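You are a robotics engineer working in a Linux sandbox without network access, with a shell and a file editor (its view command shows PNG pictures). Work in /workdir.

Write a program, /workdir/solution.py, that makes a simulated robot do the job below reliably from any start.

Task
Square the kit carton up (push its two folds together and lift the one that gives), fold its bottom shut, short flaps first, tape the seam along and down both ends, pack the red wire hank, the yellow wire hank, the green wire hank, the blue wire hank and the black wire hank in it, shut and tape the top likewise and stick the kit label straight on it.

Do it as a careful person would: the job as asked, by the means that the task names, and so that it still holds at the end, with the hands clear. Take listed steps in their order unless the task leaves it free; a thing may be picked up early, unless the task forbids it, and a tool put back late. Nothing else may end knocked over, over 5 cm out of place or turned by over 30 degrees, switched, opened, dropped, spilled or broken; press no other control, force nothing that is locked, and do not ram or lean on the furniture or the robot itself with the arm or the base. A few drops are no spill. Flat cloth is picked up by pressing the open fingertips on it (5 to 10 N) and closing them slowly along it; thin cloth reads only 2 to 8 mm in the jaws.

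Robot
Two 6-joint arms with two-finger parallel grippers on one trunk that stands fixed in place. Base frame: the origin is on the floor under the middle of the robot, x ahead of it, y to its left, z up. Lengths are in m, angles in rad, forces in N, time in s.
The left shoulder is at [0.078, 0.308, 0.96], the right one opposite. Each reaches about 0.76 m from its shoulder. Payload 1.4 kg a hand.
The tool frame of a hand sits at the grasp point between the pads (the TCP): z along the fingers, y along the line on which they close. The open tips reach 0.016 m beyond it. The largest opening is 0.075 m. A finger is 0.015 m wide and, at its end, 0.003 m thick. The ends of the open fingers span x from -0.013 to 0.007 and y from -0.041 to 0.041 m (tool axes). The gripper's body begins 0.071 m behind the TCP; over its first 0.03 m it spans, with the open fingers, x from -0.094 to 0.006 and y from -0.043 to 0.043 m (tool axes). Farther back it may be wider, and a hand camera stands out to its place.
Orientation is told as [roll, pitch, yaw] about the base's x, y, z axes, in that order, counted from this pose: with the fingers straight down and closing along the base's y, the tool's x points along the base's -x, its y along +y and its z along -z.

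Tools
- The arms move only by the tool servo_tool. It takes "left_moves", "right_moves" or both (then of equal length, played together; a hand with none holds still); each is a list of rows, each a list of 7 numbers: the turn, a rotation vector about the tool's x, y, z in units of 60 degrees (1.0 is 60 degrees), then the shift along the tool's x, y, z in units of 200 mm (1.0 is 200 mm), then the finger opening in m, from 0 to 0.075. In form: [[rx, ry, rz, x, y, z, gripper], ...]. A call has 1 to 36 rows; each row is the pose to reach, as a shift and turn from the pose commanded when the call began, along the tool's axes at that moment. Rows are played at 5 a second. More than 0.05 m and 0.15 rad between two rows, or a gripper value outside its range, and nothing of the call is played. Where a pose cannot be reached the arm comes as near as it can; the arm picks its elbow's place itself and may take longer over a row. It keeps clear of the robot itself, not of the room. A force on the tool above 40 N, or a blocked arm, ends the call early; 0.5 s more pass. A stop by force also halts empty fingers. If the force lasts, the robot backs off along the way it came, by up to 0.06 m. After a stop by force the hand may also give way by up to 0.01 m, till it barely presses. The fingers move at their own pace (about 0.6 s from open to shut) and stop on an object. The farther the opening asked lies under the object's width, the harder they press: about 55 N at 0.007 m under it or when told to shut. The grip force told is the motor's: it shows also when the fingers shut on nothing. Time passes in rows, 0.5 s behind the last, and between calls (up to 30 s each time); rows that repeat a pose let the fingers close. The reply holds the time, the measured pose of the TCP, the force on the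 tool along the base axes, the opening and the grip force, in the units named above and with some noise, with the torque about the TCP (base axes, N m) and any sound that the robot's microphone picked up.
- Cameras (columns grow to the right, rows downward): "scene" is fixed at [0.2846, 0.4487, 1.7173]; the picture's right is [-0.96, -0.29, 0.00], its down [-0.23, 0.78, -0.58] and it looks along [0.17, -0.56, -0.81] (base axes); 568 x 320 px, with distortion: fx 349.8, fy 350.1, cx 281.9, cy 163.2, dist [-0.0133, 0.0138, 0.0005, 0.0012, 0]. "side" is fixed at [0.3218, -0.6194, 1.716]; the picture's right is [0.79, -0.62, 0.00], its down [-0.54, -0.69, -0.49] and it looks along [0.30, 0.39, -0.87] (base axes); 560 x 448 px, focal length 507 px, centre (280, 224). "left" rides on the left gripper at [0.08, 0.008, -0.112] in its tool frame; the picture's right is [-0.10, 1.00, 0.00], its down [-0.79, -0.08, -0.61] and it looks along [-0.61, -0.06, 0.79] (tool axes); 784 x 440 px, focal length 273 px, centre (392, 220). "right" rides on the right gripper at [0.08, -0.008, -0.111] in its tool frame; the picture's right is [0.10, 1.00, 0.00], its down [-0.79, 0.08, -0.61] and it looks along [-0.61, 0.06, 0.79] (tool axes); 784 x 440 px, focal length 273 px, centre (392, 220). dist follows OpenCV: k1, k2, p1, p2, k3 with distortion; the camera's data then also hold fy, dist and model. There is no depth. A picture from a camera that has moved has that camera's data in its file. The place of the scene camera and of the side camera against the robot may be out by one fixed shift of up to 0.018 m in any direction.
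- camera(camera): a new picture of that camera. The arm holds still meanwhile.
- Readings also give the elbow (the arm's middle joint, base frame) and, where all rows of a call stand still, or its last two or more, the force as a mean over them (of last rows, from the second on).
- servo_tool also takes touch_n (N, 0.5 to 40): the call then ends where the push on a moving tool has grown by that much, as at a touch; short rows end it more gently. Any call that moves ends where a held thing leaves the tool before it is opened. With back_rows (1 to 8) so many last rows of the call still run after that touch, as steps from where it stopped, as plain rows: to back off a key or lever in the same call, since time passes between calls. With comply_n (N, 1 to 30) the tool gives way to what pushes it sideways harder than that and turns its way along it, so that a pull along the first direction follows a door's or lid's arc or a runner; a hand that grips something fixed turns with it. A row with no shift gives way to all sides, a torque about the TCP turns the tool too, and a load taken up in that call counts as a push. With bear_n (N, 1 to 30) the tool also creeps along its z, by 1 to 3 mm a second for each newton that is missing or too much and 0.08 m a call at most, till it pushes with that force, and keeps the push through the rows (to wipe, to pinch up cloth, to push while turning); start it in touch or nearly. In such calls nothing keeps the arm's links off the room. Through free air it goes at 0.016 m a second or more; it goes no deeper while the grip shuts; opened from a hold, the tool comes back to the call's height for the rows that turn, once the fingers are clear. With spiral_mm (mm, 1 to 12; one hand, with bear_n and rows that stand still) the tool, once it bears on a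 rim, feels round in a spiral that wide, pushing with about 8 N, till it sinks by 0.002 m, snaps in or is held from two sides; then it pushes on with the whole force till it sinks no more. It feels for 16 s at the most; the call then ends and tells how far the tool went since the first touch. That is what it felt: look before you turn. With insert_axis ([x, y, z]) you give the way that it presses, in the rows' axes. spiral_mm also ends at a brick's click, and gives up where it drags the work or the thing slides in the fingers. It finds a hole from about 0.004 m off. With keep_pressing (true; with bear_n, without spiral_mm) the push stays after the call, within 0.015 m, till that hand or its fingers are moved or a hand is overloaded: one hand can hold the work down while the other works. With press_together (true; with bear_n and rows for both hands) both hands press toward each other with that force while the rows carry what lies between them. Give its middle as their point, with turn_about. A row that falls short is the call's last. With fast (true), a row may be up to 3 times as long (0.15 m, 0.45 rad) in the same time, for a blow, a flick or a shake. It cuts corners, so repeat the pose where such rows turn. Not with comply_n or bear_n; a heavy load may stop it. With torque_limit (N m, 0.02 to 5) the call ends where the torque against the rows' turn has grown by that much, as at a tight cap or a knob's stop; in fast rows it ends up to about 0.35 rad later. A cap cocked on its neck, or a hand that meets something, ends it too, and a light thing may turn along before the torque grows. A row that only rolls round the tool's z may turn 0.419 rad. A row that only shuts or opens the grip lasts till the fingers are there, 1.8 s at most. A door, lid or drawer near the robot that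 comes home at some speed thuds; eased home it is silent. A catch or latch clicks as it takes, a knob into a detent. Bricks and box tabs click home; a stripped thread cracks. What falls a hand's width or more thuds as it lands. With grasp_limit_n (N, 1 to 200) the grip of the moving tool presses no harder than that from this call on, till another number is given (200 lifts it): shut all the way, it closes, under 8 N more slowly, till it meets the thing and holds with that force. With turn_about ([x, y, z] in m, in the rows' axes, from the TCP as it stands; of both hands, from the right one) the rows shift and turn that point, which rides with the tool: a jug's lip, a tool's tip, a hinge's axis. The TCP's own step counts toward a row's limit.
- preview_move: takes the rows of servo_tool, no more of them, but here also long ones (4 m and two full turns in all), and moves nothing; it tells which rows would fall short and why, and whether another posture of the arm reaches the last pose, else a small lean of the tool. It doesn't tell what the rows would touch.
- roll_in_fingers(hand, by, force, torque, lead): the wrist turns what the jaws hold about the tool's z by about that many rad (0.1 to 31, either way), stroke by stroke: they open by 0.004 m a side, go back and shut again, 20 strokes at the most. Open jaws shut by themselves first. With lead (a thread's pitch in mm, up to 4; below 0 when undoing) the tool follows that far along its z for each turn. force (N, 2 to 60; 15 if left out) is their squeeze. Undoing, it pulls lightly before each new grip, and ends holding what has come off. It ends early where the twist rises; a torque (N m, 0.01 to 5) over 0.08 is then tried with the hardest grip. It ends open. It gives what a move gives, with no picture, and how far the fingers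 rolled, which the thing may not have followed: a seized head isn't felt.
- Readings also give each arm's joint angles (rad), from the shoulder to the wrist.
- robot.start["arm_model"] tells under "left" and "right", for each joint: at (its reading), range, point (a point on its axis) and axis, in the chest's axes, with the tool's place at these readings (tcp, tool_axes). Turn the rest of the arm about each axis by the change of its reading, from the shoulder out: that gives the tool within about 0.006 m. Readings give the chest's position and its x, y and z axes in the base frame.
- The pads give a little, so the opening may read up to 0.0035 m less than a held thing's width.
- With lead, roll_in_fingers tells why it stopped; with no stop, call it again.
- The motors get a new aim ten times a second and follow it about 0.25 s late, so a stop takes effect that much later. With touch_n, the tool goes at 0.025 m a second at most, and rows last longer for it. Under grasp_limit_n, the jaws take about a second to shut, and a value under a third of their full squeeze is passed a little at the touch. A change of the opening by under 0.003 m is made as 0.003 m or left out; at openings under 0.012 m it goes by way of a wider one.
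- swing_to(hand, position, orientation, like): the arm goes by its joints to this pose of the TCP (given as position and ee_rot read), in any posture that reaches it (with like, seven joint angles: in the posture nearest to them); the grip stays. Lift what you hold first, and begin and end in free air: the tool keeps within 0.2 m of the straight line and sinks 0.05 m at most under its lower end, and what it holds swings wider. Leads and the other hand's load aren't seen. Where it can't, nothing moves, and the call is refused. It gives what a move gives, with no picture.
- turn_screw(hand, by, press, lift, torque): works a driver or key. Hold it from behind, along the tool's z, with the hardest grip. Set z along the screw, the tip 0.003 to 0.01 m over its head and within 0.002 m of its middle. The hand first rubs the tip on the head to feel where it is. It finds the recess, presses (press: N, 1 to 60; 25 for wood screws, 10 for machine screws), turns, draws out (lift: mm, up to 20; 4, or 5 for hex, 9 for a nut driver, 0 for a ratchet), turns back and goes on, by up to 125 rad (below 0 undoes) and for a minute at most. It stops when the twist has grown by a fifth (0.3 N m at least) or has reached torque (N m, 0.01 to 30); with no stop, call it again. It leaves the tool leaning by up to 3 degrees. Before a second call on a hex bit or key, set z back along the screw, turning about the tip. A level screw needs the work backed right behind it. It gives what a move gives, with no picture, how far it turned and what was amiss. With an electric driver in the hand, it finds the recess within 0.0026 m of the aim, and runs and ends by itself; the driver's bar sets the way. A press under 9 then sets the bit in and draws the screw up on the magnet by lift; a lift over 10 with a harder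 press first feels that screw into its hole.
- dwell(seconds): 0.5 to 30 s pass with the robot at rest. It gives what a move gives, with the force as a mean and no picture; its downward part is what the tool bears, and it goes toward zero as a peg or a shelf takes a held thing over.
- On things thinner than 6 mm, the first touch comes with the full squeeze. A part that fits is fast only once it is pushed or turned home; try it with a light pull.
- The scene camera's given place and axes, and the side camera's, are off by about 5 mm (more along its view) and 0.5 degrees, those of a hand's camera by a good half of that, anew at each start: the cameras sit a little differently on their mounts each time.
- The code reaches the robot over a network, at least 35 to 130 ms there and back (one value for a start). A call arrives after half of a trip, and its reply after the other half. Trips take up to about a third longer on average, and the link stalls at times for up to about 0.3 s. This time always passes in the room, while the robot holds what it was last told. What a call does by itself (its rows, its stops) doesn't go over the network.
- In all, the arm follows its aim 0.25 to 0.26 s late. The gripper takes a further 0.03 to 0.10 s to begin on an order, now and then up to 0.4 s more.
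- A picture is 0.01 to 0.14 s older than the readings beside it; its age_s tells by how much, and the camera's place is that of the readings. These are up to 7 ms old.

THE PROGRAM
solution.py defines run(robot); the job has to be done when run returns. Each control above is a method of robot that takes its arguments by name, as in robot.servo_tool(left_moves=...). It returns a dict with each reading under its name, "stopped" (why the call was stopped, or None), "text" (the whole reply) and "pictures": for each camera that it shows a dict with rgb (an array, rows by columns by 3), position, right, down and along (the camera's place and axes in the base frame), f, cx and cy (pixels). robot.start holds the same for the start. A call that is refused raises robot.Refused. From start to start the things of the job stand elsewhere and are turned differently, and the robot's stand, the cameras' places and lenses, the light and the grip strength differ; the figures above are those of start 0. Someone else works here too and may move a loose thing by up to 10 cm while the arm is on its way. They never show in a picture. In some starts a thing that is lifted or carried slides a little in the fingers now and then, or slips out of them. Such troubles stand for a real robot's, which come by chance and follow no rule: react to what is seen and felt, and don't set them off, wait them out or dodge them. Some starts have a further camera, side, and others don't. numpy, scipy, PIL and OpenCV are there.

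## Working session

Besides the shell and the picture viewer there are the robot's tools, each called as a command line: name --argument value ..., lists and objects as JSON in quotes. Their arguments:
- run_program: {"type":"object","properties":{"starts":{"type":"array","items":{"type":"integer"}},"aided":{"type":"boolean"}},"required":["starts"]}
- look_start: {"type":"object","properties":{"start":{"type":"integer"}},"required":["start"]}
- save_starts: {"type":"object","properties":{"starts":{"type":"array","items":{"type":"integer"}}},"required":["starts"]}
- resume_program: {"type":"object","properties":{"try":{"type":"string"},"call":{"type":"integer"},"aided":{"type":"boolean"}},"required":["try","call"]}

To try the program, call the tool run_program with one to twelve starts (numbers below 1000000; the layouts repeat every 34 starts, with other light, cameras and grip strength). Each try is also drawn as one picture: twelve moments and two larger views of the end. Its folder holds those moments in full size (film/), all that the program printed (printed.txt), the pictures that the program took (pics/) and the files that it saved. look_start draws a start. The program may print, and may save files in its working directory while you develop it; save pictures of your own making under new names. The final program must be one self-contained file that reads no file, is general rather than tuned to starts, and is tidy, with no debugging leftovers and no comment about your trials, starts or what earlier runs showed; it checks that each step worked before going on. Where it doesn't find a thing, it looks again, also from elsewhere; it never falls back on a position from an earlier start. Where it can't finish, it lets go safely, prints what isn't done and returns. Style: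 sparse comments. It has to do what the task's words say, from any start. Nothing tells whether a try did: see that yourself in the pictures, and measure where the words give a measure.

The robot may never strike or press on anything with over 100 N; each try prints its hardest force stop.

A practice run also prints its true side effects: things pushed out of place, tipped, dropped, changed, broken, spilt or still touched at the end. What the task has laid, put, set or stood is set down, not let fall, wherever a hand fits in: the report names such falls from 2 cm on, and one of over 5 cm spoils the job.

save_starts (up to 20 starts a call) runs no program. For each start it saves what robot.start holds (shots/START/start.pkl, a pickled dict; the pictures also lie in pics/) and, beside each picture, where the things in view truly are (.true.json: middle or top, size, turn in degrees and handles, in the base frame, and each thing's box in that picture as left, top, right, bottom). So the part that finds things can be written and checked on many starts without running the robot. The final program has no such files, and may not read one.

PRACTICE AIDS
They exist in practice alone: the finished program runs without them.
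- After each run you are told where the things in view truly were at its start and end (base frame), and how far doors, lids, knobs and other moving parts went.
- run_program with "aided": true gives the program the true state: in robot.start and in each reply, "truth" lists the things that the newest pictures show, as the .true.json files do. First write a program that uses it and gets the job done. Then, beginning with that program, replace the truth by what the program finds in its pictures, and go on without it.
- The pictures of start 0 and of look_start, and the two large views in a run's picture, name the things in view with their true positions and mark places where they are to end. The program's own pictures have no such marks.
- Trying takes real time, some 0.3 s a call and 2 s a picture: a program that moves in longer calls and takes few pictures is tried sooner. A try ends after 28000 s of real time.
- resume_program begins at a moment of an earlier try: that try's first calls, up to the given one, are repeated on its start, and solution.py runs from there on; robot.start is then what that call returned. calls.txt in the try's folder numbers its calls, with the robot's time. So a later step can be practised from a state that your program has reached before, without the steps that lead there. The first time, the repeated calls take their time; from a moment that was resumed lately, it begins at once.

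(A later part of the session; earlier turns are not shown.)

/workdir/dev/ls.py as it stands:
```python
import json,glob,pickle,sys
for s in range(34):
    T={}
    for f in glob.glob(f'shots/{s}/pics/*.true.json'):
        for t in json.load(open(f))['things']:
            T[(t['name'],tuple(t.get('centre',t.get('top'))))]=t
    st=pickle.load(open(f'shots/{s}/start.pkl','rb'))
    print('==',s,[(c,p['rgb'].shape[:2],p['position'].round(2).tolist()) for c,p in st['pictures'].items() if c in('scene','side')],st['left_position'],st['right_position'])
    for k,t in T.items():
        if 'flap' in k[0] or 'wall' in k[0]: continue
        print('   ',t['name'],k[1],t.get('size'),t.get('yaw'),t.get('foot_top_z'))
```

View /workdir/out/a.png

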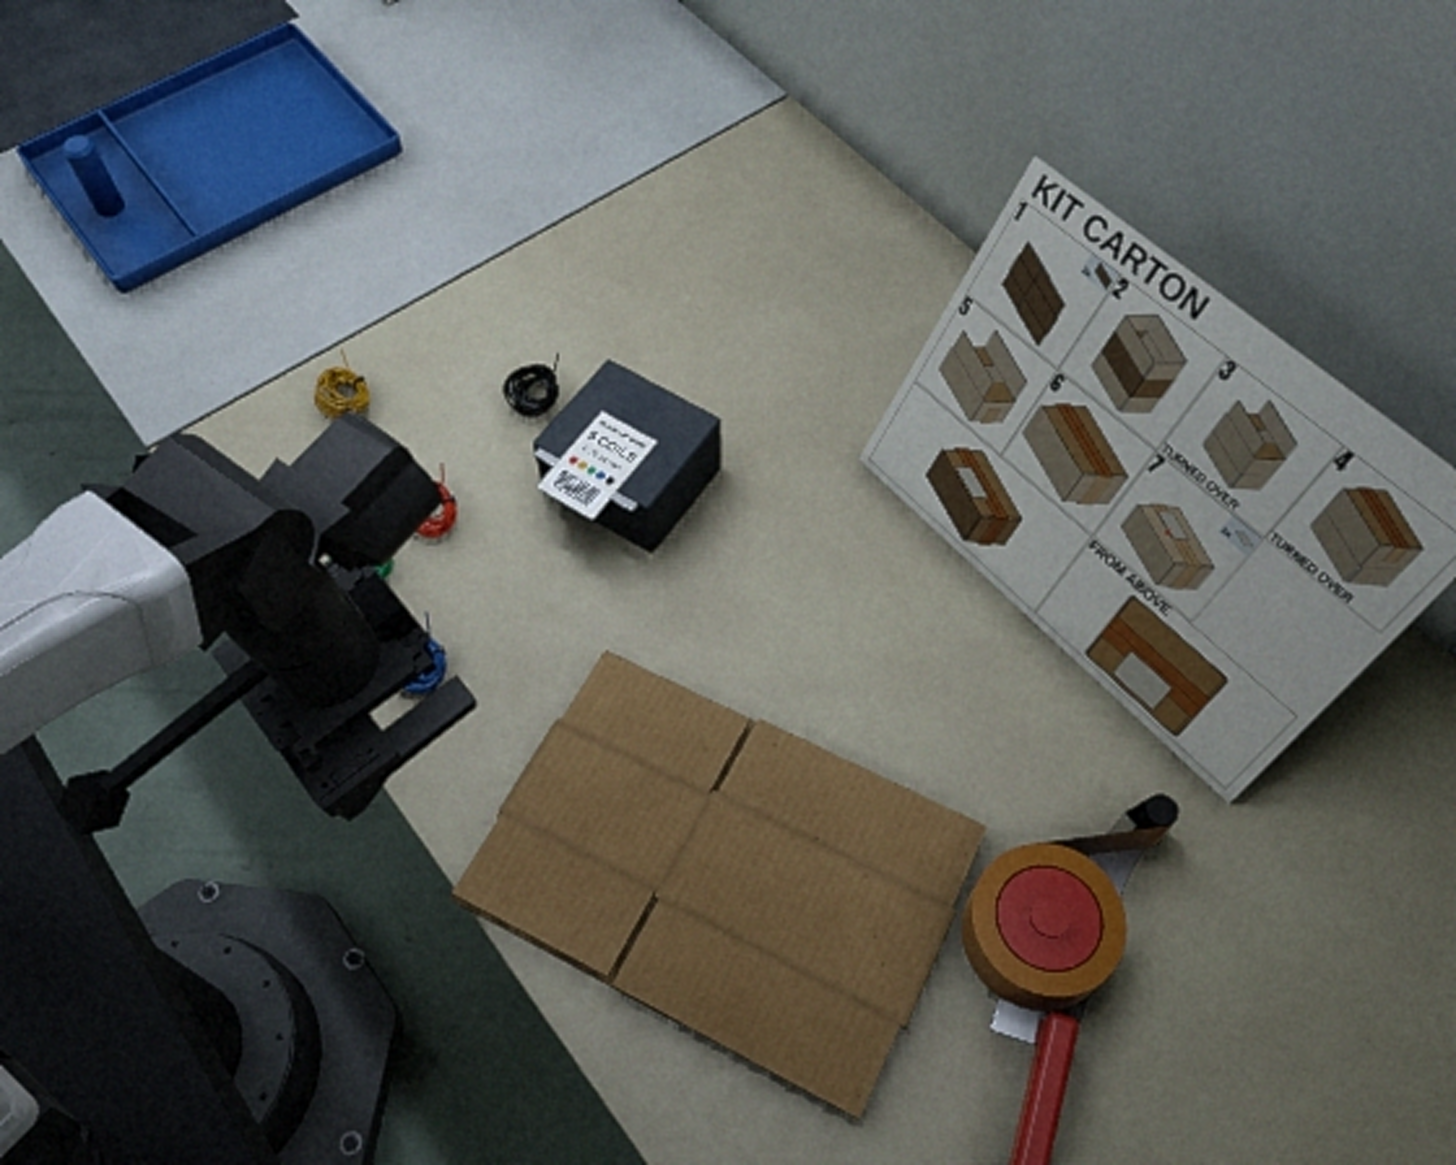

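View /workdir/out/b.png

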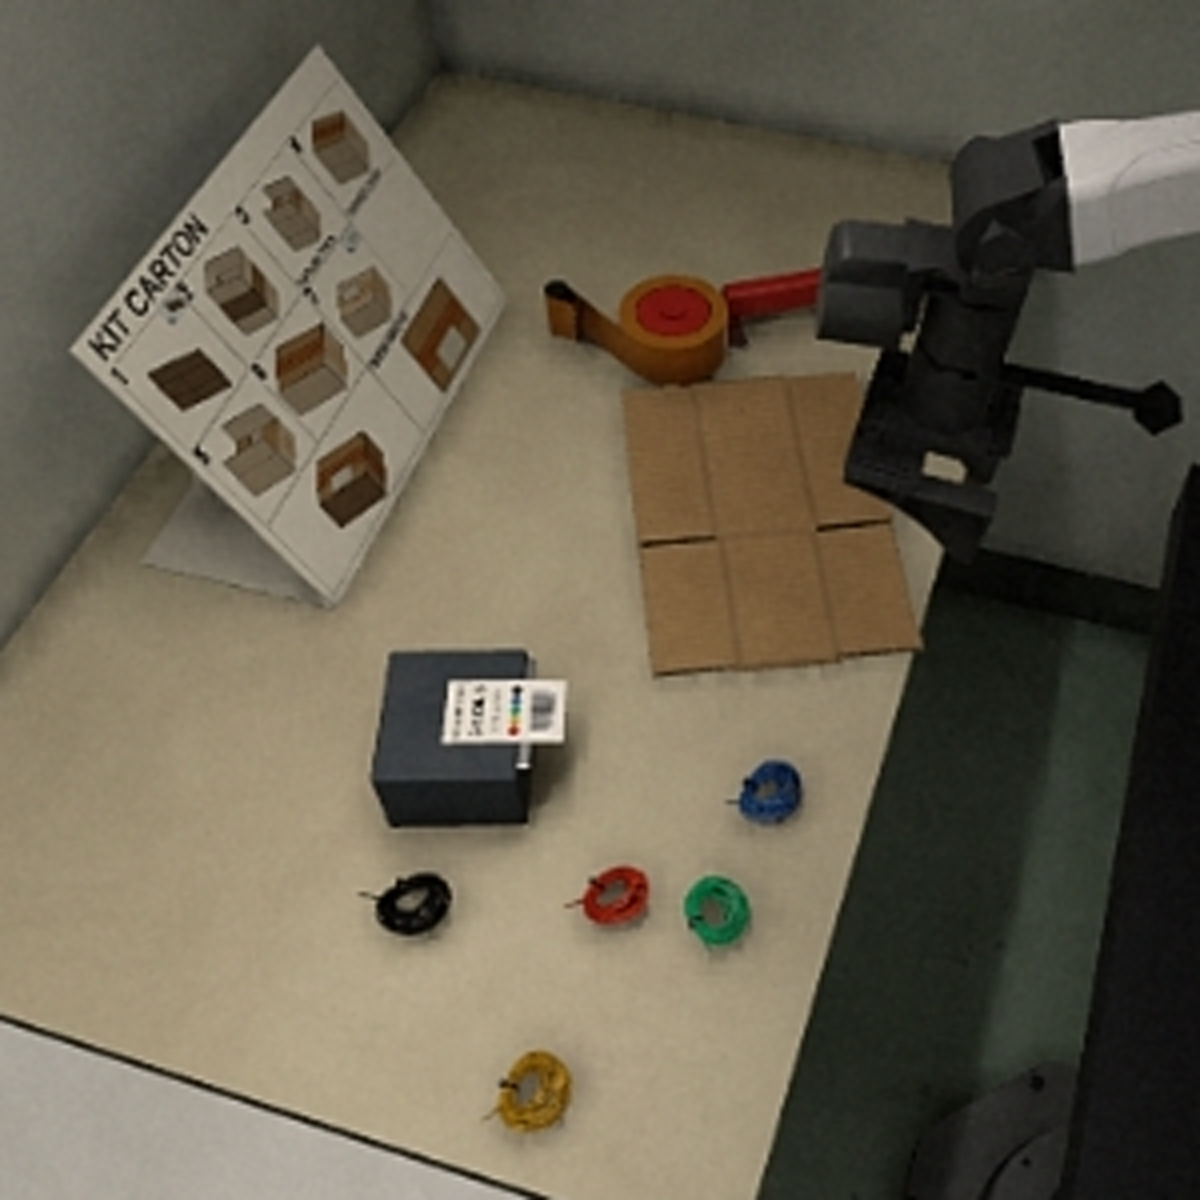

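```bash
cd /workdir; cat > dev/ortho.py <<'E'
import pickle,cv2,numpy as np,sys
def proj(p,P):
    d=P-p['position']; x=d@p['right']; y=d@p['down']; z=d@p['along']
    x=x/z;y=y/z
    if 'dist' in p:
        k1,k2,p1,p2,k3=p['dist']; r=x*x+y*y; g=1+k1*r+k2*r*r+k3*r**3
        x,y=x*g+2*p1*x*y+p2*(r+2*x*x), y*g+p1*(r+2*y*y)+2*p2*x*y
    return np.stack([p['cx']+p['f']*x,p['cy']+p.get('fy',p['f'])*y],-1),z
def ortho(p,z=0.745,x0=0.1,x1=0.95,y0=-0.85,y1=0.55,res=0.003):
    X,Y=np.meshgrid(np.arange(x1,x0,-res),np.arange(y1,y0,-res),indexing='ij')
    uv,zz=proj(p,np.stack([X,Y,np.full_like(X,z)],-1))
    uv[zz<0.01]=-10
    return cv2.remap(p['rgb'],uv[...,0].astype('f4'),uv[...,1].astype('f4'),cv2.INTER_CUBIC)
if __name__=='__main__':
  for k in range(3):
    ims=[]
    for s in range(k*12,k*12+12):
        st=pickle.load(open(f'shots/{s%34}/start.pkl','rb'))
        im=ortho(st['pictures']['scene'],res=0.0025)[:,:,::-1].copy()
        cv2.putText(im,str(s),(5,25),0,0.8,(0,255,255),2)
        ims.append(im)
    cv2.imwrite(f'out/o{k}.png',np.vstack([np.hstack(ims[i:i+3]) for i in range(0,12,3)]))
E
python3 dev/ortho.py; python3 dev/ls.py | grep -v "wire hank\|inside\|tote" | tail -75; python3 dev/ls.py | awk '{print $1,$2}' | sort | uniq -c | sort -rn | head -12
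```

```text
== 10 [('scene', (320, 568), [0.19, -0.69, 1.63]), ('side', (448, 560), [0.79, 0.34, 1.63])] [0.3258, 0.093, 0.9539] [0.3428, -0.1966, 0.9535]
    kit carton (0.334, -0.246, 0.742) [0.2, 0.091, 0.004] -5.0 [0.74, 0.743]
    kit label (0.508, -0.068, 0.815) [0.056, 0.09, 0.0] -99.0 [0.814, 0.816]
== 11 [('scene', (320, 568), [0.19, -0.65, 1.55]), ('side', (448, 560), [0.77, 0.43, 1.55])] [0.2974, 0.1599, 0.9796] [0.305, -0.1372, 0.9534]
    kit carton (0.339, -0.17, 0.742) [0.2, 0.091, 0.004] -100.0 [0.74, 0.743]
    kit label (0.538, 0.046, 0.815) [0.056, 0.09, 0.0] -98.0 [0.814, 0.816]
== 12 [('scene', (320, 568), [-0.07, -0.6, 1.5]), ('side', (448, 560), [0.6, 0.87, 1.73])] [0.314, 0.1073, 0.9552] [0.3078, -0.1341, 0.9536]
    kit carton (0.433, -0.204, 0.742) [0.2, 0.091, 0.004] -101.0 [0.74, 0.743]
    kit label (0.52, 0.205, 0.815) [0.056, 0.09, 0.0] -124.0 [0.814, 0.816]
== 13 [('scene', (320, 568), [0.21, 0.6, 1.69]), ('side', (448, 560), [0.52, -0.65, 1.68])] [0.3525, 0.4843, 0.9563] [0.3238, -0.2288, 1.003]
    kit carton (0.473, -0.212, 0.742) [0.2, 0.091, 0.004] -104.0 [0.74, 0.743]
    kit label (0.645, 0.016, 0.815) [0.056, 0.09, 0.0] -63.0 [0.814, 0.816]
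== 14 [('scene', (320, 568), [-0.01, -0.77, 1.51]), ('side', (448, 560), [0.51, 0.66, 1.52])] [0.2945, 0.4048, 0.9504] [0.3232, -0.2264, 0.9531]
    kit carton (0.451, -0.356, 0.742) [0.2, 0.091, 0.004] -129.0 [0.74, 0.743]
    kit label (0.595, 0.06, 0.815) [0.056, 0.09, 0.0] -81.0 [0.814, 0.816]
== 15 [('scene', (320, 568), [0.05, -0.68, 1.45]), ('side', (448, 560), [0.71, 0.66, 1.52])] [0.2766, 0.442, 0.9505] [0.3307, -0.2138, 0.9812]
    kit carton (0.398, -0.177, 0.742) [0.2, 0.091, 0.004] -90.0 [0.74, 0.743]
    kit label (0.511, 0.073, 0.815) [0.056, 0.09, 0.0] -90.0 [0.814, 0.816]
== 16 [('scene', (320, 568), [0.32, 0.57, 1.68]), ('side', (448, 560), [0.61, -0.5, 1.68])] [0.3335, 0.5208, 0.9513] [0.3479, -0.1911, 0.9545]
    kit carton (0.45, -0.208, 0.742) [0.2, 0.091, 0.004] -86.0 [0.74, 0.743]
    kit label (0.603, 0.034, 0.815) [0.056, 0.09, 0.0] -86.0 [0.814, 0.816]
== 17 [('scene', (320, 568), [0.35, -0.69, 1.58]), ('side', (448, 560), [0.23, 0.51, 1.64])] [0.28, 0.4286, 0.9787] [0.2952, -0.1554, 1.0209]
    kit carton (0.496, -0.238, 0.742) [0.2, 0.091, 0.004] -96.0 [0.74, 0.743]
    kit label (0.702, 0.046, 0.815) [0.056, 0.09, 0.0] -111.0 [0.814, 0.816]
== 18 [('scene', (320, 568), [0.12, -0.8, 1.4]), ('side', (448, 560), [0.58, 0.65, 1.54])] [0.2932, 0.4125, 0.9512] [0.2968, -0.2606, 0.9529]
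    kit carton (0.503, -0.293, 0.742) [0.2, 0.091, 0.004] -101.0 [0.74, 0.743]
    kit label (0.639, -0.14, 0.815) [0.056, 0.09, 0.0] -83.0 [0.814, 0.816]
== 19 [('scene', (320, 568), [0.12, 0.59, 1.69]), ('side', (448, 560), [0.85, 0.51, 1.69])] [0.3455, 0.5016, 0.9566] [0.3518, -0.1769, 0.9544]
    kit carton (0.484, -0.234, 0.742) [0.2, 0.091, 0.004] -76.0 [0.74, 0.743]
    kit label (0.602, 0.126, 0.815) [0.056, 0.09, 0.0] -97.0 [0.814, 0.816]
== 20 [('scene', (320, 568), [0.84, 0.34, 1.64]), ('side', (448, 560), [0.25, -0.58, 1.55])] [0.2921, 0.1711, 0.9953] [0.3583, -0.1635, 0.9545]
    kit carton (0.497, -0.132, 0.742) [0.2, 0.091, 0.004] -83.0 [0.74, 0.743]
    kit label (0.598, 0.134, 0.815) [0.056, 0.09, 0.0] -96.0 [0.814, 0.816]
== 21 [('scene', (320, 568), [0.42, 0.74, 1.5]), ('side', (448, 560), [0.55, -0.47, 1.59])] [0.225, 0.5001, 1.0184] [0.2686, -0.0343, 0.9961]
    kit carton (0.354, -0.106, 0.742) [0.2, 0.091, 0.004] -88.0 [0.74, 0.743]
    kit label (0.589, 0.215, 0.815) [0.056, 0.09, 0.0] -107.0 [0.814, 0.816]
== 22 [('scene', (320, 568), [0.44, -0.52, 1.73]), ('side', (448, 560), [0.18, 0.52, 1.74])] [0.3175, 0.5326, 0.955] [0.3138, -0.1085, 0.9547]
    kit carton (0.55, -0.164, 0.742) [0.2, 0.091, 0.004] -120.0 [0.74, 0.743]
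    kit label (0.716, 0.1, 0.815) [0.056, 0.09, 0.0] -62.0 [0.814, 0.816]
== 23 [('scene', (320, 568), [0.11, -0.7, 1.46]), ('side', (448, 560), [0.78, -0.58, 1.56])] [0.3192, 0.0919, 0.9556] [0.2838, -0.1771, 1.0023]
    kit carton (0.42, -0.23, 0.742) [0.2, 0.091, 0.004] -88.0 [0.74, 0.743]
    kit label (0.569, 0.071, 0.815) [0.056, 0.09, 0.0] -96.0 [0.814, 0.816]
    label feeder (0.607, 0.068, 0.777) [0.12, 0.118, 0.075] -96.0 [0.74, 0.815]
== 24 [('scene', (320, 568), [0.84, 0.72, 1.44]), ('side', (448, 560), [0.25, 0.7, 1.49])] [0.2761, 0.4445, 0.9511] [0.3046, -0.1345, 0.9936]
    kit carton (0.528, -0.191, 0.742) [0.2, 0.091, 0.004] -78.0 [0.74, 0.743]
    kit label (0.629, 0.005, 0.815) [0.056, 0.09, 0.0] -84.0 [0.814, 0.816]
== 25 [('scene', (320, 568), [0.7, 0.98, 1.67]), ('side', (448, 560), [-0.9, 0.97, 2.23])] [0.3409, 0.2071, 0.9532] [0.2645, -0.0713, 0.993]
    kit carton (0.438, -0.191, 0.742) [0.2, 0.091, 0.004] -7.0 [0.74, 0.743]
    kit label (0.601, 0.268, 0.815) [0.056, 0.09, 0.0] -115.0 [0.814, 0.816]
    label feeder (0.635, 0.252, 0.777) [0.12, 0.118, 0.075] -115.0 [0.74, 0.815]
== 26 [('scene', (320, 568), [0.52, 0.55, 1.71]), ('side', (448, 560), [0.03, -0.74, 1.99])] [0.3525, 0.4828, 0.9554] [0.2949, -0.1582, 1.0009]
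    kit carton (0.434, -0.233, 0.742) [0.2, 0.091, 0.004] -80.0 [0.74, 0.743]
    kit label (0.518, 0.059, 0.815) [0.056, 0.09, 0.0] -100.0 [0.814, 0.816]
== 27 [('scene', (320, 568), [0.15, -0.65, 1.53]), ('side', (448, 560), [0.67, 0.92, 1.61])] [0.2931, 0.1646, 0.9841] [0.3125, -0.1211, 0.9937]
    kit carton (0.427, -0.151, 0.742) [0.2, 0.091, 0.004] -98.0 [0.74, 0.743]
    kit label (0.544, 0.09, 0.815) [0.056, 0.09, 0.0] -86.0 [0.814, 0.816]
== 28 [('scene', (320, 568), [0.33, -0.68, 1.54]), ('side', (448, 560), [0.85, 0.75, 1.47])] [0.3257, 0.5291, 0.9549] [0.3092, -0.1228, 0.9547]
    kit carton (0.452, -0.165, 0.742) [0.2, 0.091, 0.004] -100.0 [0.74, 0.743]
    kit label (0.585, 0.103, 0.815) [0.056, 0.09, 0.0] -98.0 [0.814, 0.816]
== 29 [('scene', (320, 568), [0.36, 0.54, 1.68]), ('side', (448, 560), [0.9, -0.54, 1.6])] [0.2689, 0.4466, 1.009] [0.3472, -0.1913, 0.9541]
    kit carton (0.504, -0.184, 0.742) [0.2, 0.091, 0.004] -101.0 [0.74, 0.743]
    kit label (0.598, 0.154, 0.815) [0.056, 0.09, 0.0] -77.0 [0.814, 0.816]
== 30 [('scene', (320, 568), [0.81, 0.86, 1.75]), ('side', (448, 560), [0.05, -0.66, 1.52])] [0.3214, 0.2374, 0.9535] [0.3234, -0.0726, 0.9549]
    kit carton (0.42, -0.078, 0.742) [0.2, 0.091, 0.004] -59.0 [0.74, 0.743]
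    kit label (0.549, 0.108, 0.815) [0.056, 0.09, 0.0] -91.0 [0.814, 0.816]
== 31 [('scene', (320, 568), [0.17, -0.66, 1.41]), ('side', (448, 560), [0.82, 0.91, 1.61])] [0.3237, 0.2258, 1.0058] [0.3143, -0.1035, 0.9548]
    kit carton (0.489, -0.113, 0.742) [0.2, 0.091, 0.004] -115.0 [0.74, 0.743]
    kit label (0.536, 0.094, 0.815) [0.056, 0.09, 0.0] -94.0 [0.814, 0.816]
== 32 [('scene', (320, 568), [0.24, 0.58, 1.57]), ('side', (448, 560), [-0.32, 0.89, 2.1])] [0.3013, 0.3957, 0.9919] [0.3056, -0.2538, 0.9535]
    kit carton (0.408, -0.311, 0.742) [0.2, 0.091, 0.004] -88.0 [0.74, 0.743]
    kit label (0.581, -0.04, 0.815) [0.056, 0.09, 0.0] -118.0 [0.814, 0.816]
== 33 [('scene', (320, 568), [0.27, -0.65, 1.47]), ('side', (448, 560), [0.73, 0.56, 1.5])] [0.3142, 0.2408, 1.0122] [0.26, -0.0759, 1.0175]
    kit carton (0.342, -0.102, 0.742) [0.2, 0.091, 0.004] -79.0 [0.74, 0.743]
    kit label (0.484, 0.203, 0.815) [0.056, 0.09, 0.0] -114.0 [0.814, 0.816]
    label feeder (0.518, 0.188, 0.777) [0.12, 0.118, 0.075] -114.0 [0.74, 0.815]
    170 wire hank
     67 kit carton
     34 kit label
      7 tote (0.518,
      4 label feeder
      3 tote (0.568,
      3 tote (0.468,
      1 tote (0.418,
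      1 == 9
      1 == 8
      1 == 7
      1 == 6
```

View /workdir/out/o0.png

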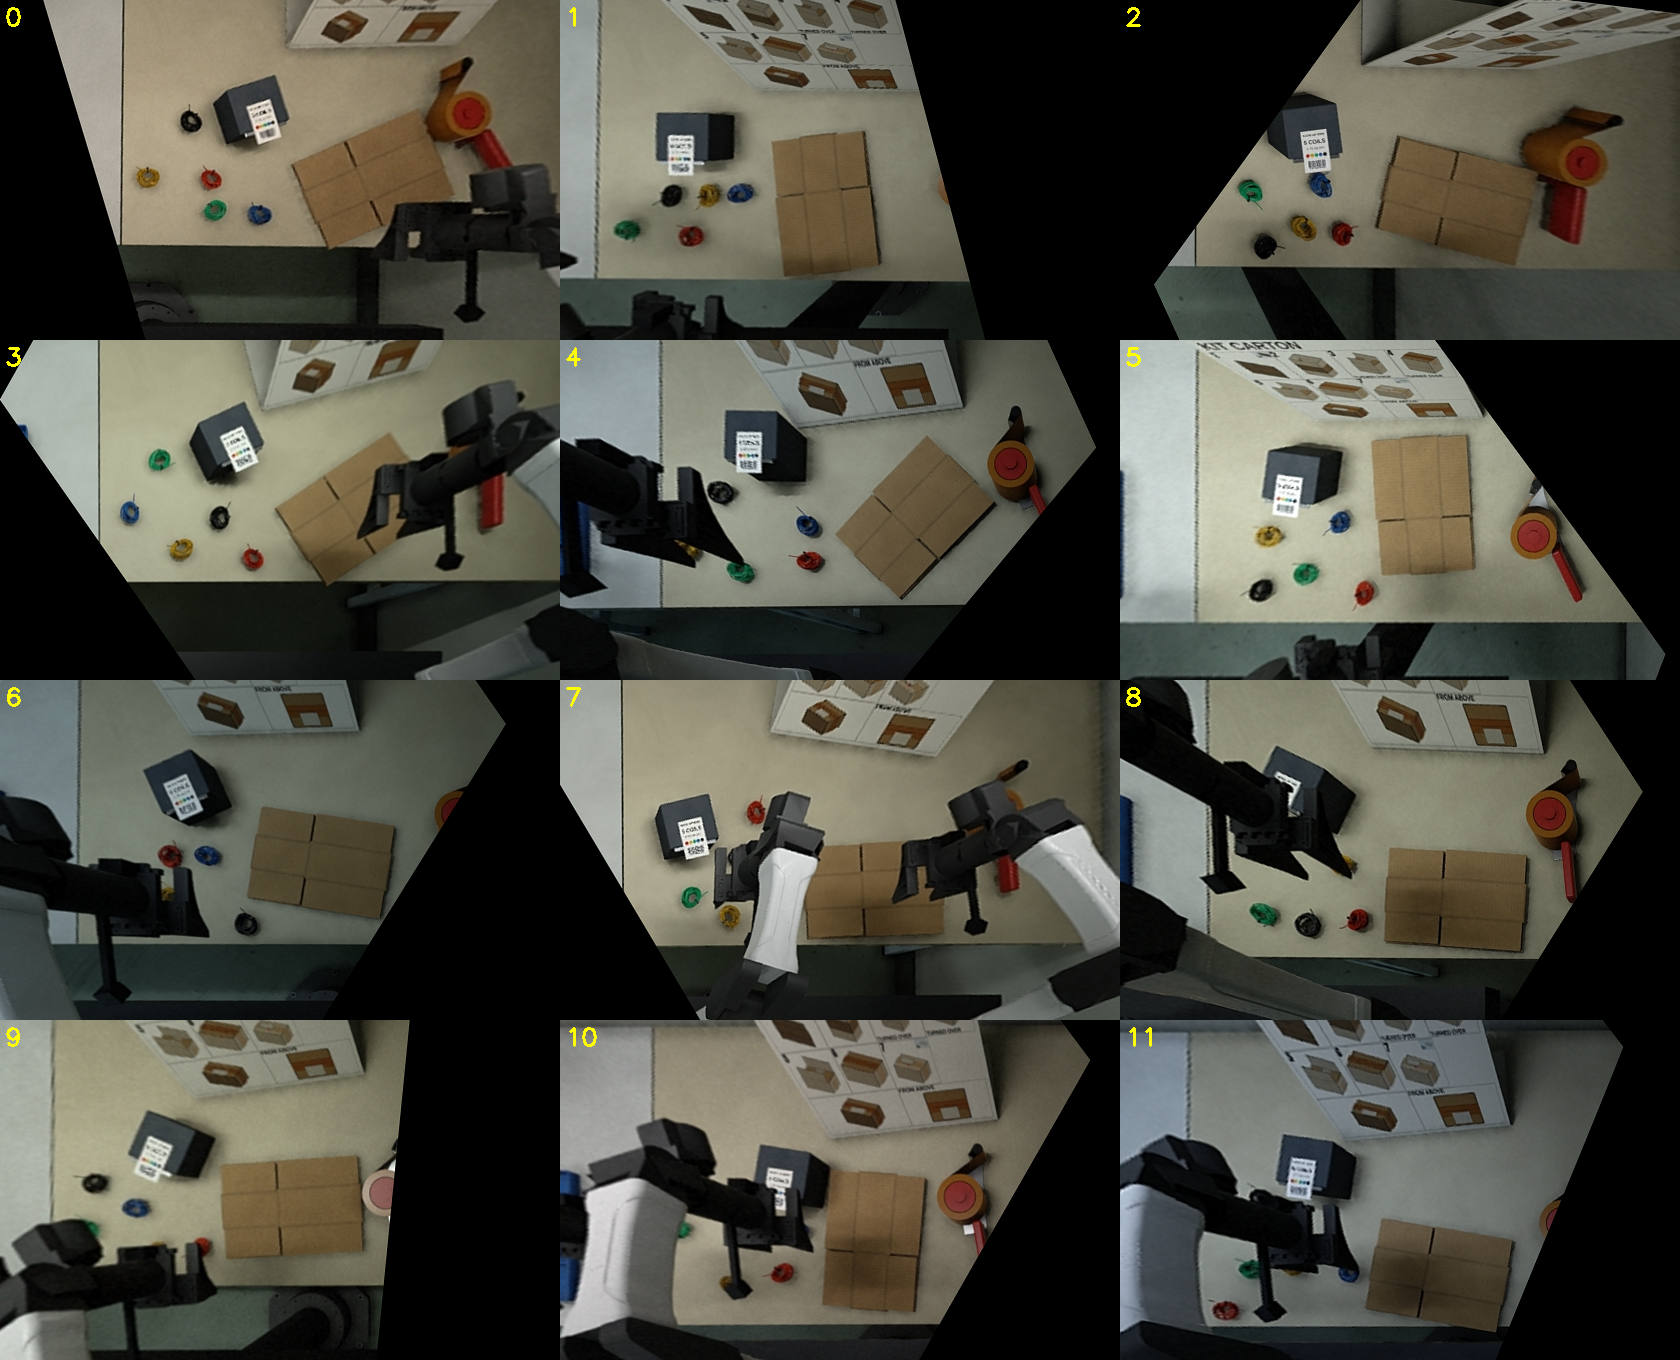

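View /workdir/out/o1.png

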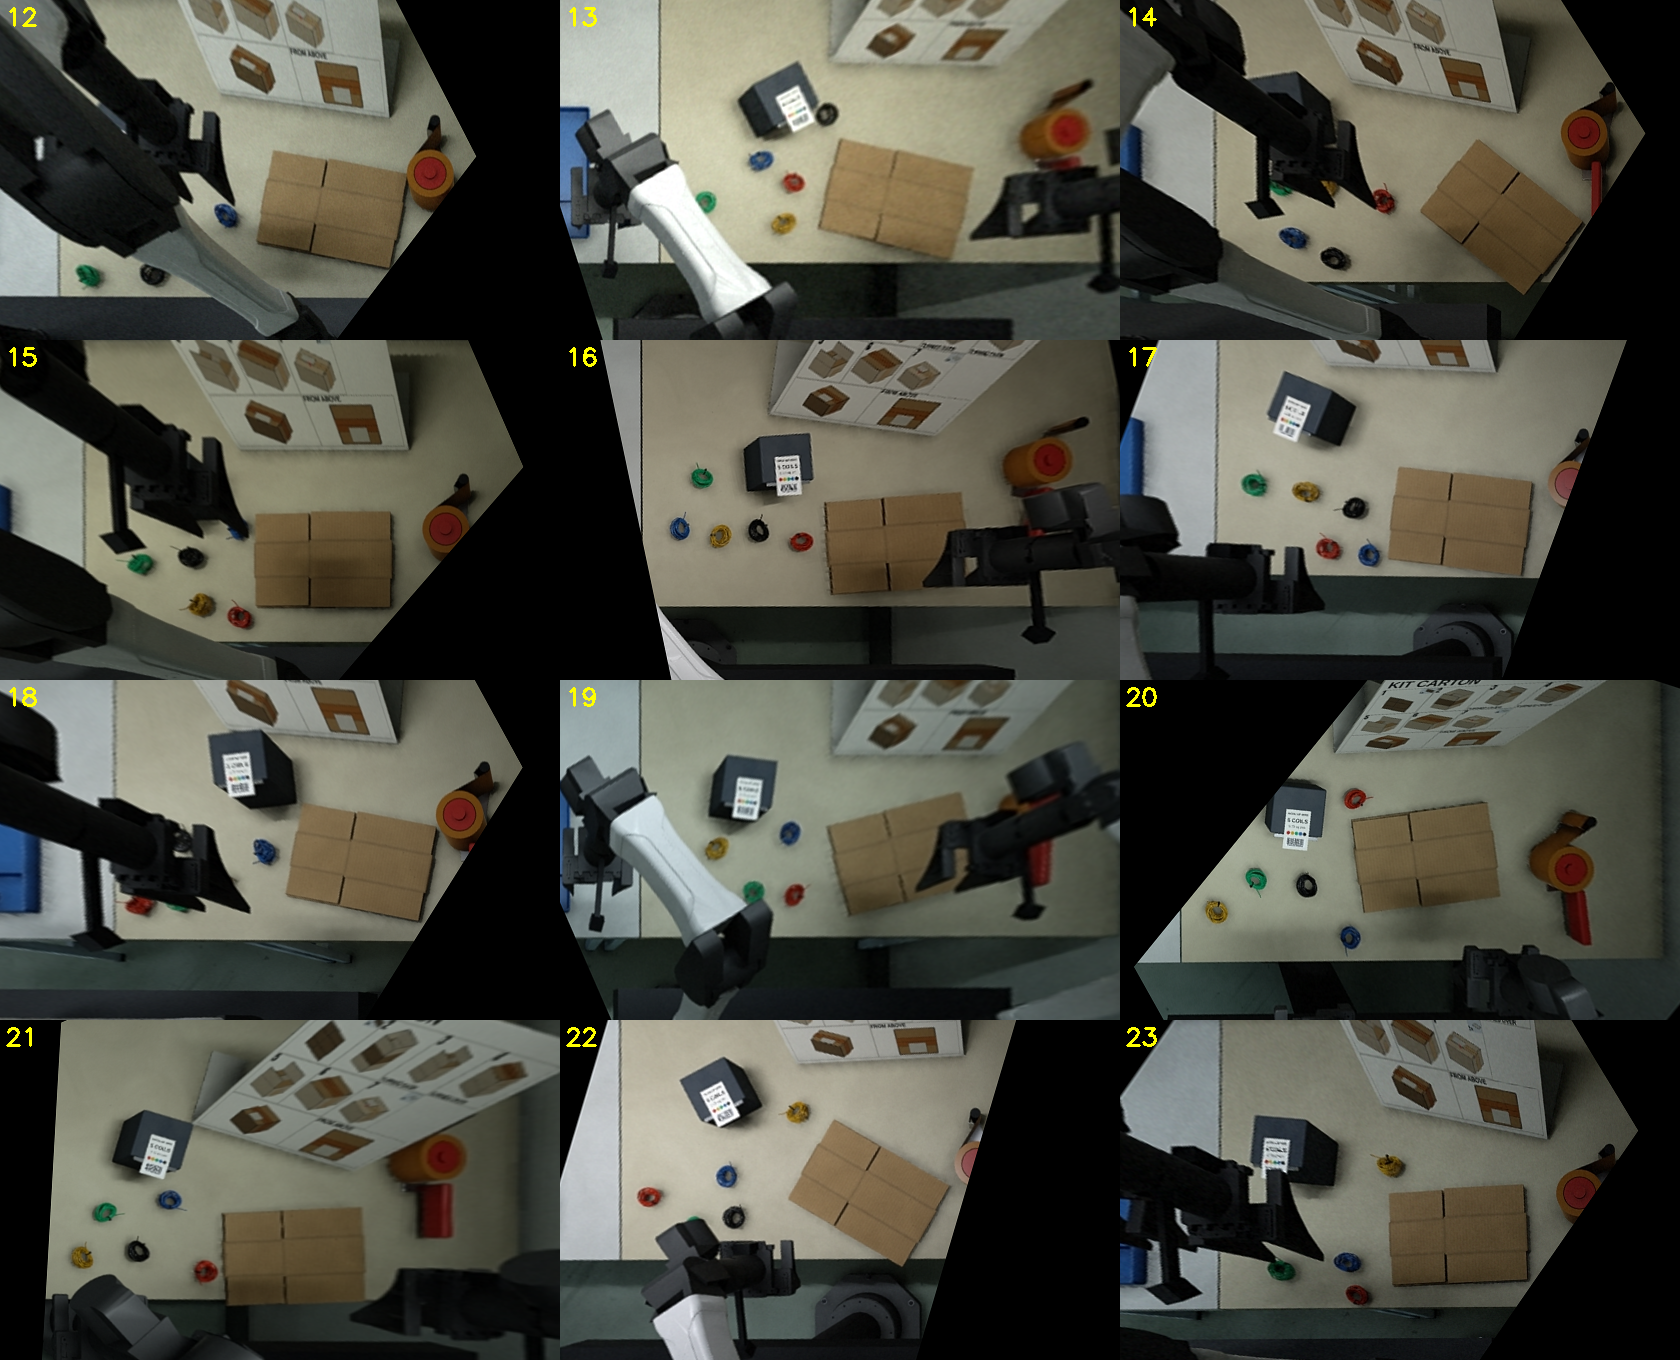

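View /workdir/out/o2.png

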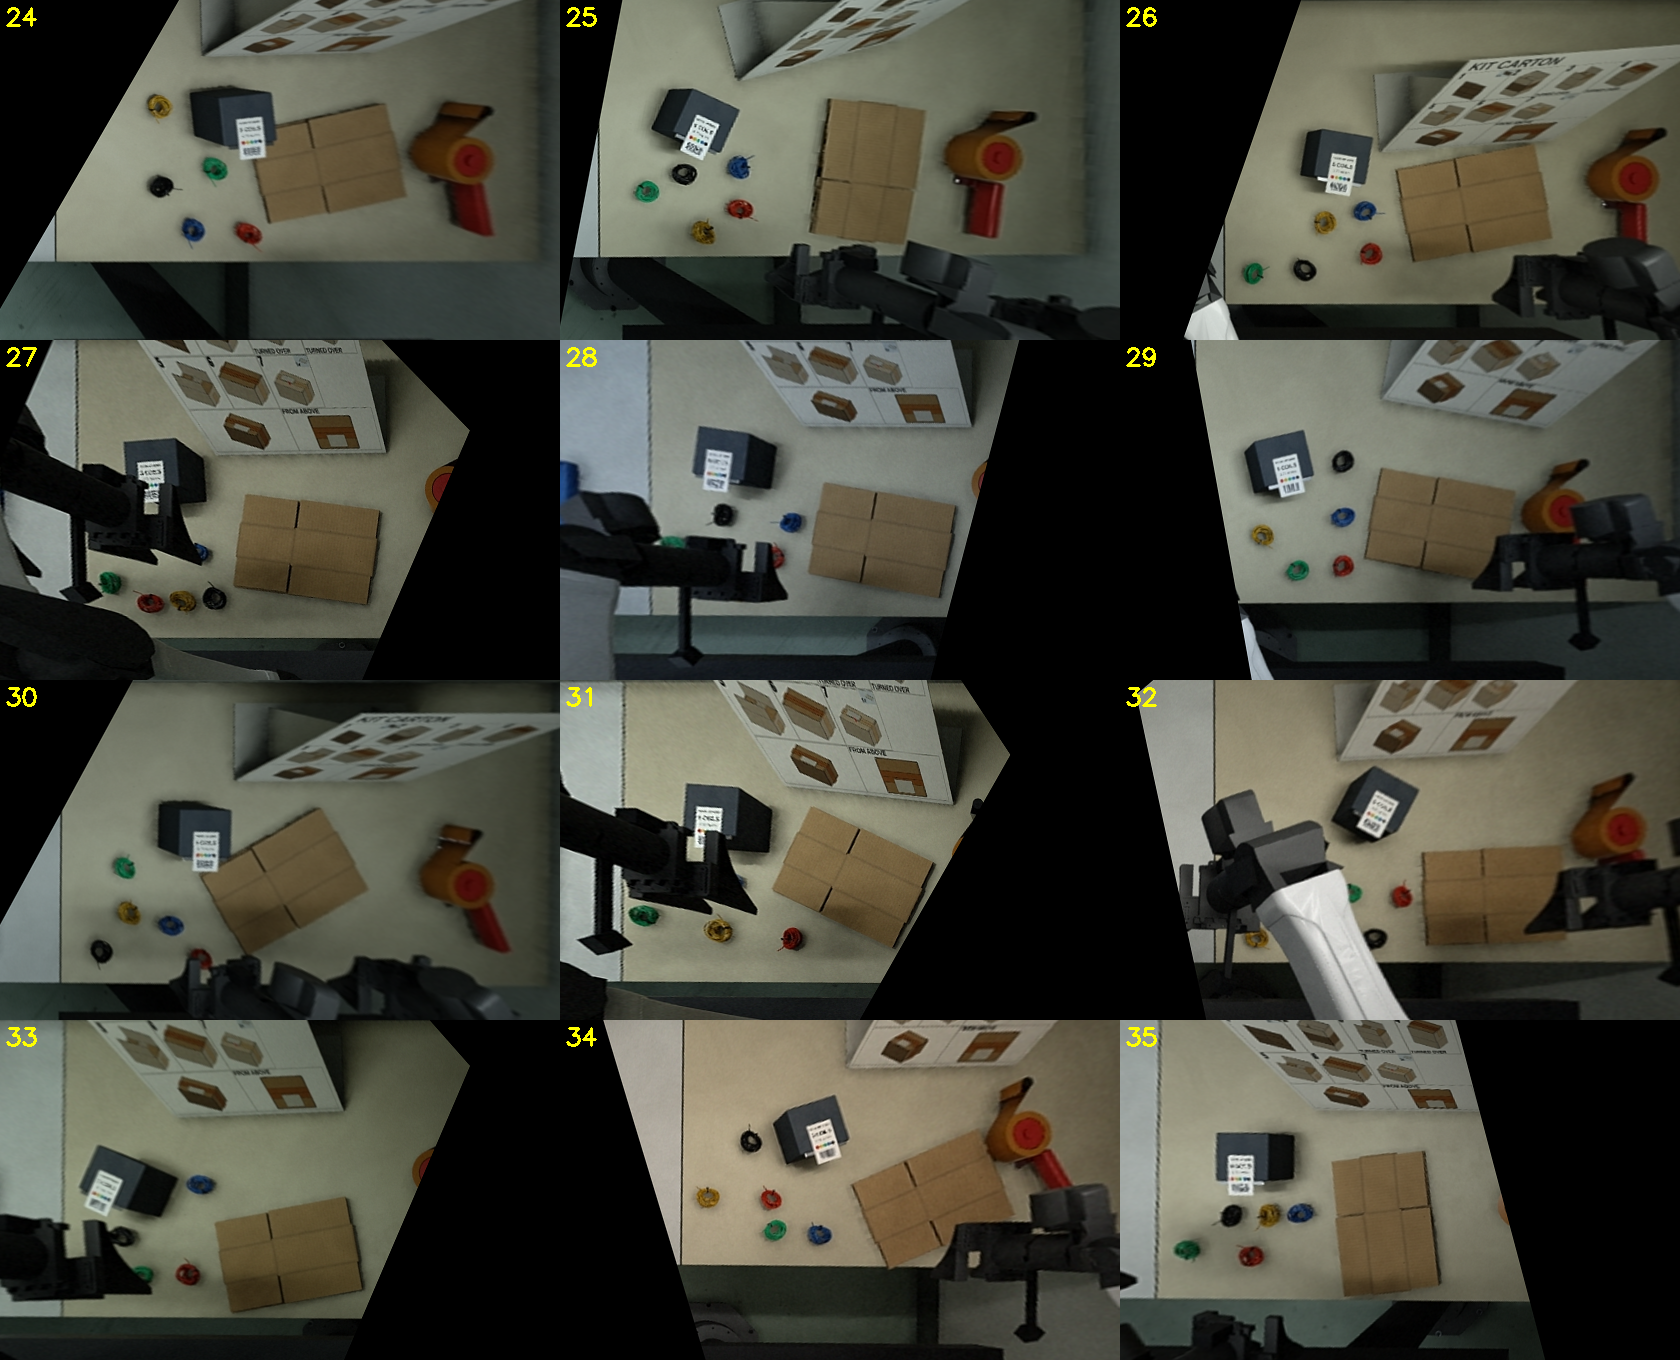

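```bash
cd /workdir; cat > solution.py <<'E'
import os,sys,time
import numpy as np
from scipy.spatial.transform import Rotation as Rot
R0=np.diag([-1.,1,-1])
def rpy(r): return Rot.from_euler('xyz',r).as_matrix()@R0
def run(robot):
    print(os.getcwd(),os.listdir('.'),os.path.exists('/workdir/dev'),sys.version,os.cpu_count())
    print([a for a in dir(robot) if not a.startswith('_')])
    st=robot.start
    print(st.keys())
    cmd={h:(np.array(st[h+'_position']),rpy(st[h+'_ee_rot'])) for h in('left','right')}
    def go(h,p,R,g=0.075,**k):
        p0,Ra=cmd[h]; rv=Rot.from_matrix(Ra.T@R).as_rotvec(); d=Ra.T@(np.array(p)-p0)
        n=int(max(np.linalg.norm(rv)/0.12,np.linalg.norm(d)/0.035))+1
        rows=[[*(rv*i/n/(np.pi/3)),*(d*i/n/0.2),g] for i in range(1,n+1)]
        t=time.time()
        r=robot.servo_tool(**{h+'_moves':rows},**k); cmd[h]=(np.array(p),R)
        print('goal',p,n,time.time()-t,list(r.keys()),list(r['pictures'])); print(r['text']); return r
    go('right',[0.5,-0.45,0.95],rpy([0,0.3,0]))
    r=robot.camera(camera='right'); print(r['text'],r.keys())
    go('right',[0.50,-0.55,0.90],rpy([0,0.3,-0.3]))
    robot.camera(camera='right')
    go('right',[0.50,-0.52,0.86],rpy([-0.7,0.0,-0.0]))
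    robot.camera(camera='right')
    go('right',[0.55,-0.3,0.98],rpy([0,0,0]))
    go('right',[0.68,-0.28,0.95],rpy([0,-0.7,0]))
    robot.camera(camera='right')
    print(robot.preview_move(right_moves=[[0,0,0,0,0,1.5,0.075]]))
    print(robot.dwell(seconds=1)['text'])
E
```

```text
(no output)
```

run_program --starts '[0]' --aided true

```text
start 0: the program ran to its end; ended at 11 s after 11 calls; force stops 0; side effects: none; picture: runs/003_start0/film.png
truly, at the start (base frame, m): kit carton middle [0.487, -0.304, 0.742], turned -66.0 degrees; wire hank middle [0.512, 0.037, 0.753], turned -13.0 degrees; kit carton inside top [0.451, -0.32, 0.813], turned -66.0 degrees; wire hank middle [0.521, 0.194, 0.753], turned -65.0 degrees; wire hank middle [0.437, 0.031, 0.753], turned -93.0 degrees; wire hank middle [0.429, -0.08, 0.753], turned 142.0 degrees; wire hank middle [0.656, 0.089, 0.753], turned 46.0 degrees; kit label middle [0.631, -0.057, 0.815], turned -72.0 degrees; kit carton left bottom flap middle [0.404, -0.309, 0.748], turned to 0.0 degrees (shut 90.0, open 0.0); kit carton front bottom flap middle [0.413, -0.338, 0.742], turned to 0.0 degrees (shut 90.0, open 0.0); kit carton left wall middle [0.474, -0.277, 0.748], turned to 2.0 degrees (shut 90.0, open 0.0); kit carton left top flap middle [0.545, -0.245, 0.748], turned to 0.0 degrees (shut 90.0, open 0.0); kit carton front top flap middle [0.561, -0.271, 0.742], turned to 0.0 degrees (shut 90.0, open 0.0); kit carton back bottom flap middle [0.47, -0.465, 0.751], turned to 0.0 degrees (shut 90.0, open 0.0); kit carton back wall middle [0.544, -0.432, 0.751], turned to 178.0 degrees (shut 90.0, open 0.0); tote middle [0.568, 0.547, 0.782], turned -90.0 degrees
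truly, at the end (base frame, m): kit carton middle [0.487, -0.304, 0.742], turned -66.0 degrees; wire hank middle [0.512, 0.037, 0.753], turned -13.0 degrees; kit carton inside top [0.451, -0.32, 0.813], turned -66.0 degrees; wire hank middle [0.521, 0.194, 0.753], turned -65.0 degrees; wire hank middle [0.437, 0.031, 0.753], turned -93.0 degrees; wire hank middle [0.429, -0.08, 0.753], turned 142.0 degrees; wire hank middle [0.656, 0.089, 0.753], turned 46.0 degrees; kit label middle [0.631, -0.057, 0.815], turned -72.0 degrees; kit carton left top flap middle [0.545, -0.245, 0.748], turned to 0.0 degrees (shut 90.0, open 0.0); label feeder middle [0.667, -0.045, 0.777], turned -72.0 degrees; kit carton front top flap middle [0.561, -0.271, 0.742], turned to 0.0 degrees (shut 90.0, open 0.0); kit carton left wall middle [0.474, -0.277, 0.748], turned to 2.0 degrees (shut 90.0, open 0.0); kit carton left bottom flap middle [0.404, -0.309, 0.748], turned to 0.0 degrees (shut 90.0, open 0.0); kit carton back top flap middle [0.619, -0.398, 0.751], turned to 0.0 degrees (shut 90.0, open 0.0); kit carton front bottom flap middle [0.413, -0.338, 0.742], turned to 0.0 degrees (shut 90.0, open 0.0); kit carton back wall middle [0.544, -0.432, 0.751], turned to 178.0 degrees (shut 90.0, open 0.0)
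truly, parts that move: kit carton left bottom flap turns from 90 (shut) to 0 (open) degrees: 0 at the start, 0 to 0 on the way, 0 at the end; kit carton front bottom flap turns from 90 (shut) to 0 (open) degrees: 0 at the start, 0 to 0 on the way, 0 at the end; kit carton left wall turns from 90 (shut) to 0 (open) degrees: 2 at the start, 2 to 2 on the way, 2 at the end; kit carton left top flap turns from 90 (shut) to 0 (open) degrees: 0 at the start, 0 to 0 on the way, 0 at the end; kit carton front top flap turns from 90 (shut) to 0 (open) degrees: 0 at the start, 0 to 0 on the way, 0 at the end; kit carton back bottom flap turns from 90 (shut) to 0 (open) degrees: 0 at the start, 0 to 0 on the way, 0 at the end; kit carton back wall turns from 90 (shut) to 0 (open) degrees: 178 at the start, 178 to 178 on the way, 178 at the end; kit carton back top flap turns from 90 (shut) to 0 (open) degrees: 0 at the start, 0 to 0 on the way, 0 at the end
.0], 'yaw': -72.0, 'tilt': 0, 'foot_top_z': [0.814, 0.816]}, {'name': 'kit carton left top flap', 'centre': [0.545, -0.245, 0.748], 'handles': [[0.57, -0.234, 0.748]], 'moves': 'turns', 'axis': [-0.41, 0.91, -0.03], 'pivot': [0.513, -0.26, 0.748], 'now': 0.0, 'shut_open': [90.0, 0.0]}, {'name': 'label feeder', 'centre': [0.667, -0.045, 0.777], 'size': [0.12, 0.118, 0.075], 'yaw': -72.0, 'tilt': 0, 'foot_top_z': [0.74, 0.815]}, {'name': 'kit carton front top flap', 'centre': [0.561, -0.271, 0.742], 'handles': [[0.586, -0.26, 0.742]], 'moves': 'turns', 'axis': [0.41, -0.91, 0.0], 'pivot': [0.528, -0.285, 0.742], 'now': 0.0, 'shut_open': [90.0, 0.0]}, {'name': 'kit carton left wall', 'centre': [0.474, -0.277, 0.748], 'moves': 'turns', 'axis': [-0.91, -0.41, 0.0], 'pivot': [0.503, -0.341, 0.749], 'now': 2.0, 'shut_open': [90.0, 0.0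]}, {'name': 'kit carton left bottom flap', 'centre': [0.404, -0.309, 0.748], 'handles': [[0.388, -0.34, 0.749]], 'moves': 'turns', 'axis': [0.41, -0.91, 0.03], 'pivot': [0.436, -0.294, 0.748], 'now': 0.0, 'shut_open': [90.0, 0.0]}, {'name': 'kit carton back top flap', 'centre': [0.619, -0.398, 0.751], 'handles': [[0.643, -0.387, 0.751]], 'moves': 'turns', 'axis': [-0.41, 0.91, 0.0], 'pivot': [0.586, -0.413, 0.751], 'now': 0.0, 'shut_open': [90.0, 0.0]}, {'name': 'kit carton front bottom flap', 'centre': [0.413, -0.338, 0.742], 'handles': [[0.375, -0.319, 0.742]], 'moves': 'turns', 'axis': [-0.41, 0.91, 0.0], 'pivot': [0.445, -0.323, 0.742], 'now': 0.0, 'shut_open': [90.0, 0.0]}, {'name': 'kit carton back wall', 'centre': [0.544, -0.432, 0.751], 'moves': 'turns', 'axis': [-0.91, -0.41, 0.0], 'pivot': [0.585, -0.523, 0.749], 'now': 178.0, 'shut_open': [90.0, 0.0]}], 'pictures': {}}
time_s: 11.0
left_position: [0.2882, 0.4177, 0.9954]
left_ee_rot: [0.005, 0.031, 0.014]
left_wrist_force: [0.0, 0.5, -0.2]
left_mean force: [-0.22, -0.34, 0.11]
left_torque: [0.01, -0.03, -0.01]
left_opening: 0.075
left_grip_force: 0.1
left_joint angles: [-0.401, 0.119, 0.0, 1.644, 1.405, 1.587, -0.387]
left_elbow: [0.107, 0.32, 1.2219]
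right_position: [0.5827, -0.1679, 0.979]
right_ee_rot: [0.019, -0.815, -0.012]
right_wrist_force: [9.1, 2.6, 1.7]
right_mean force: [10.11, 2.55, 2.68]
right_torque: [0.05, 0.24, 0.03]
right_opening: 0.075
right_grip_force: 0.1
right_joint angles: [0.291, 0.499, 0.0, 1.372, 0.476, 1.772, 0.211]
right_elbow: [0.2, -0.258, 1.1922]
chest position: [0.0, 0.0, 0.96]
chest axes: [[1.0, 0.0, 0.0], [0.0, 1.0, 0.0], [0.0, 0.0, 1.0]]
```

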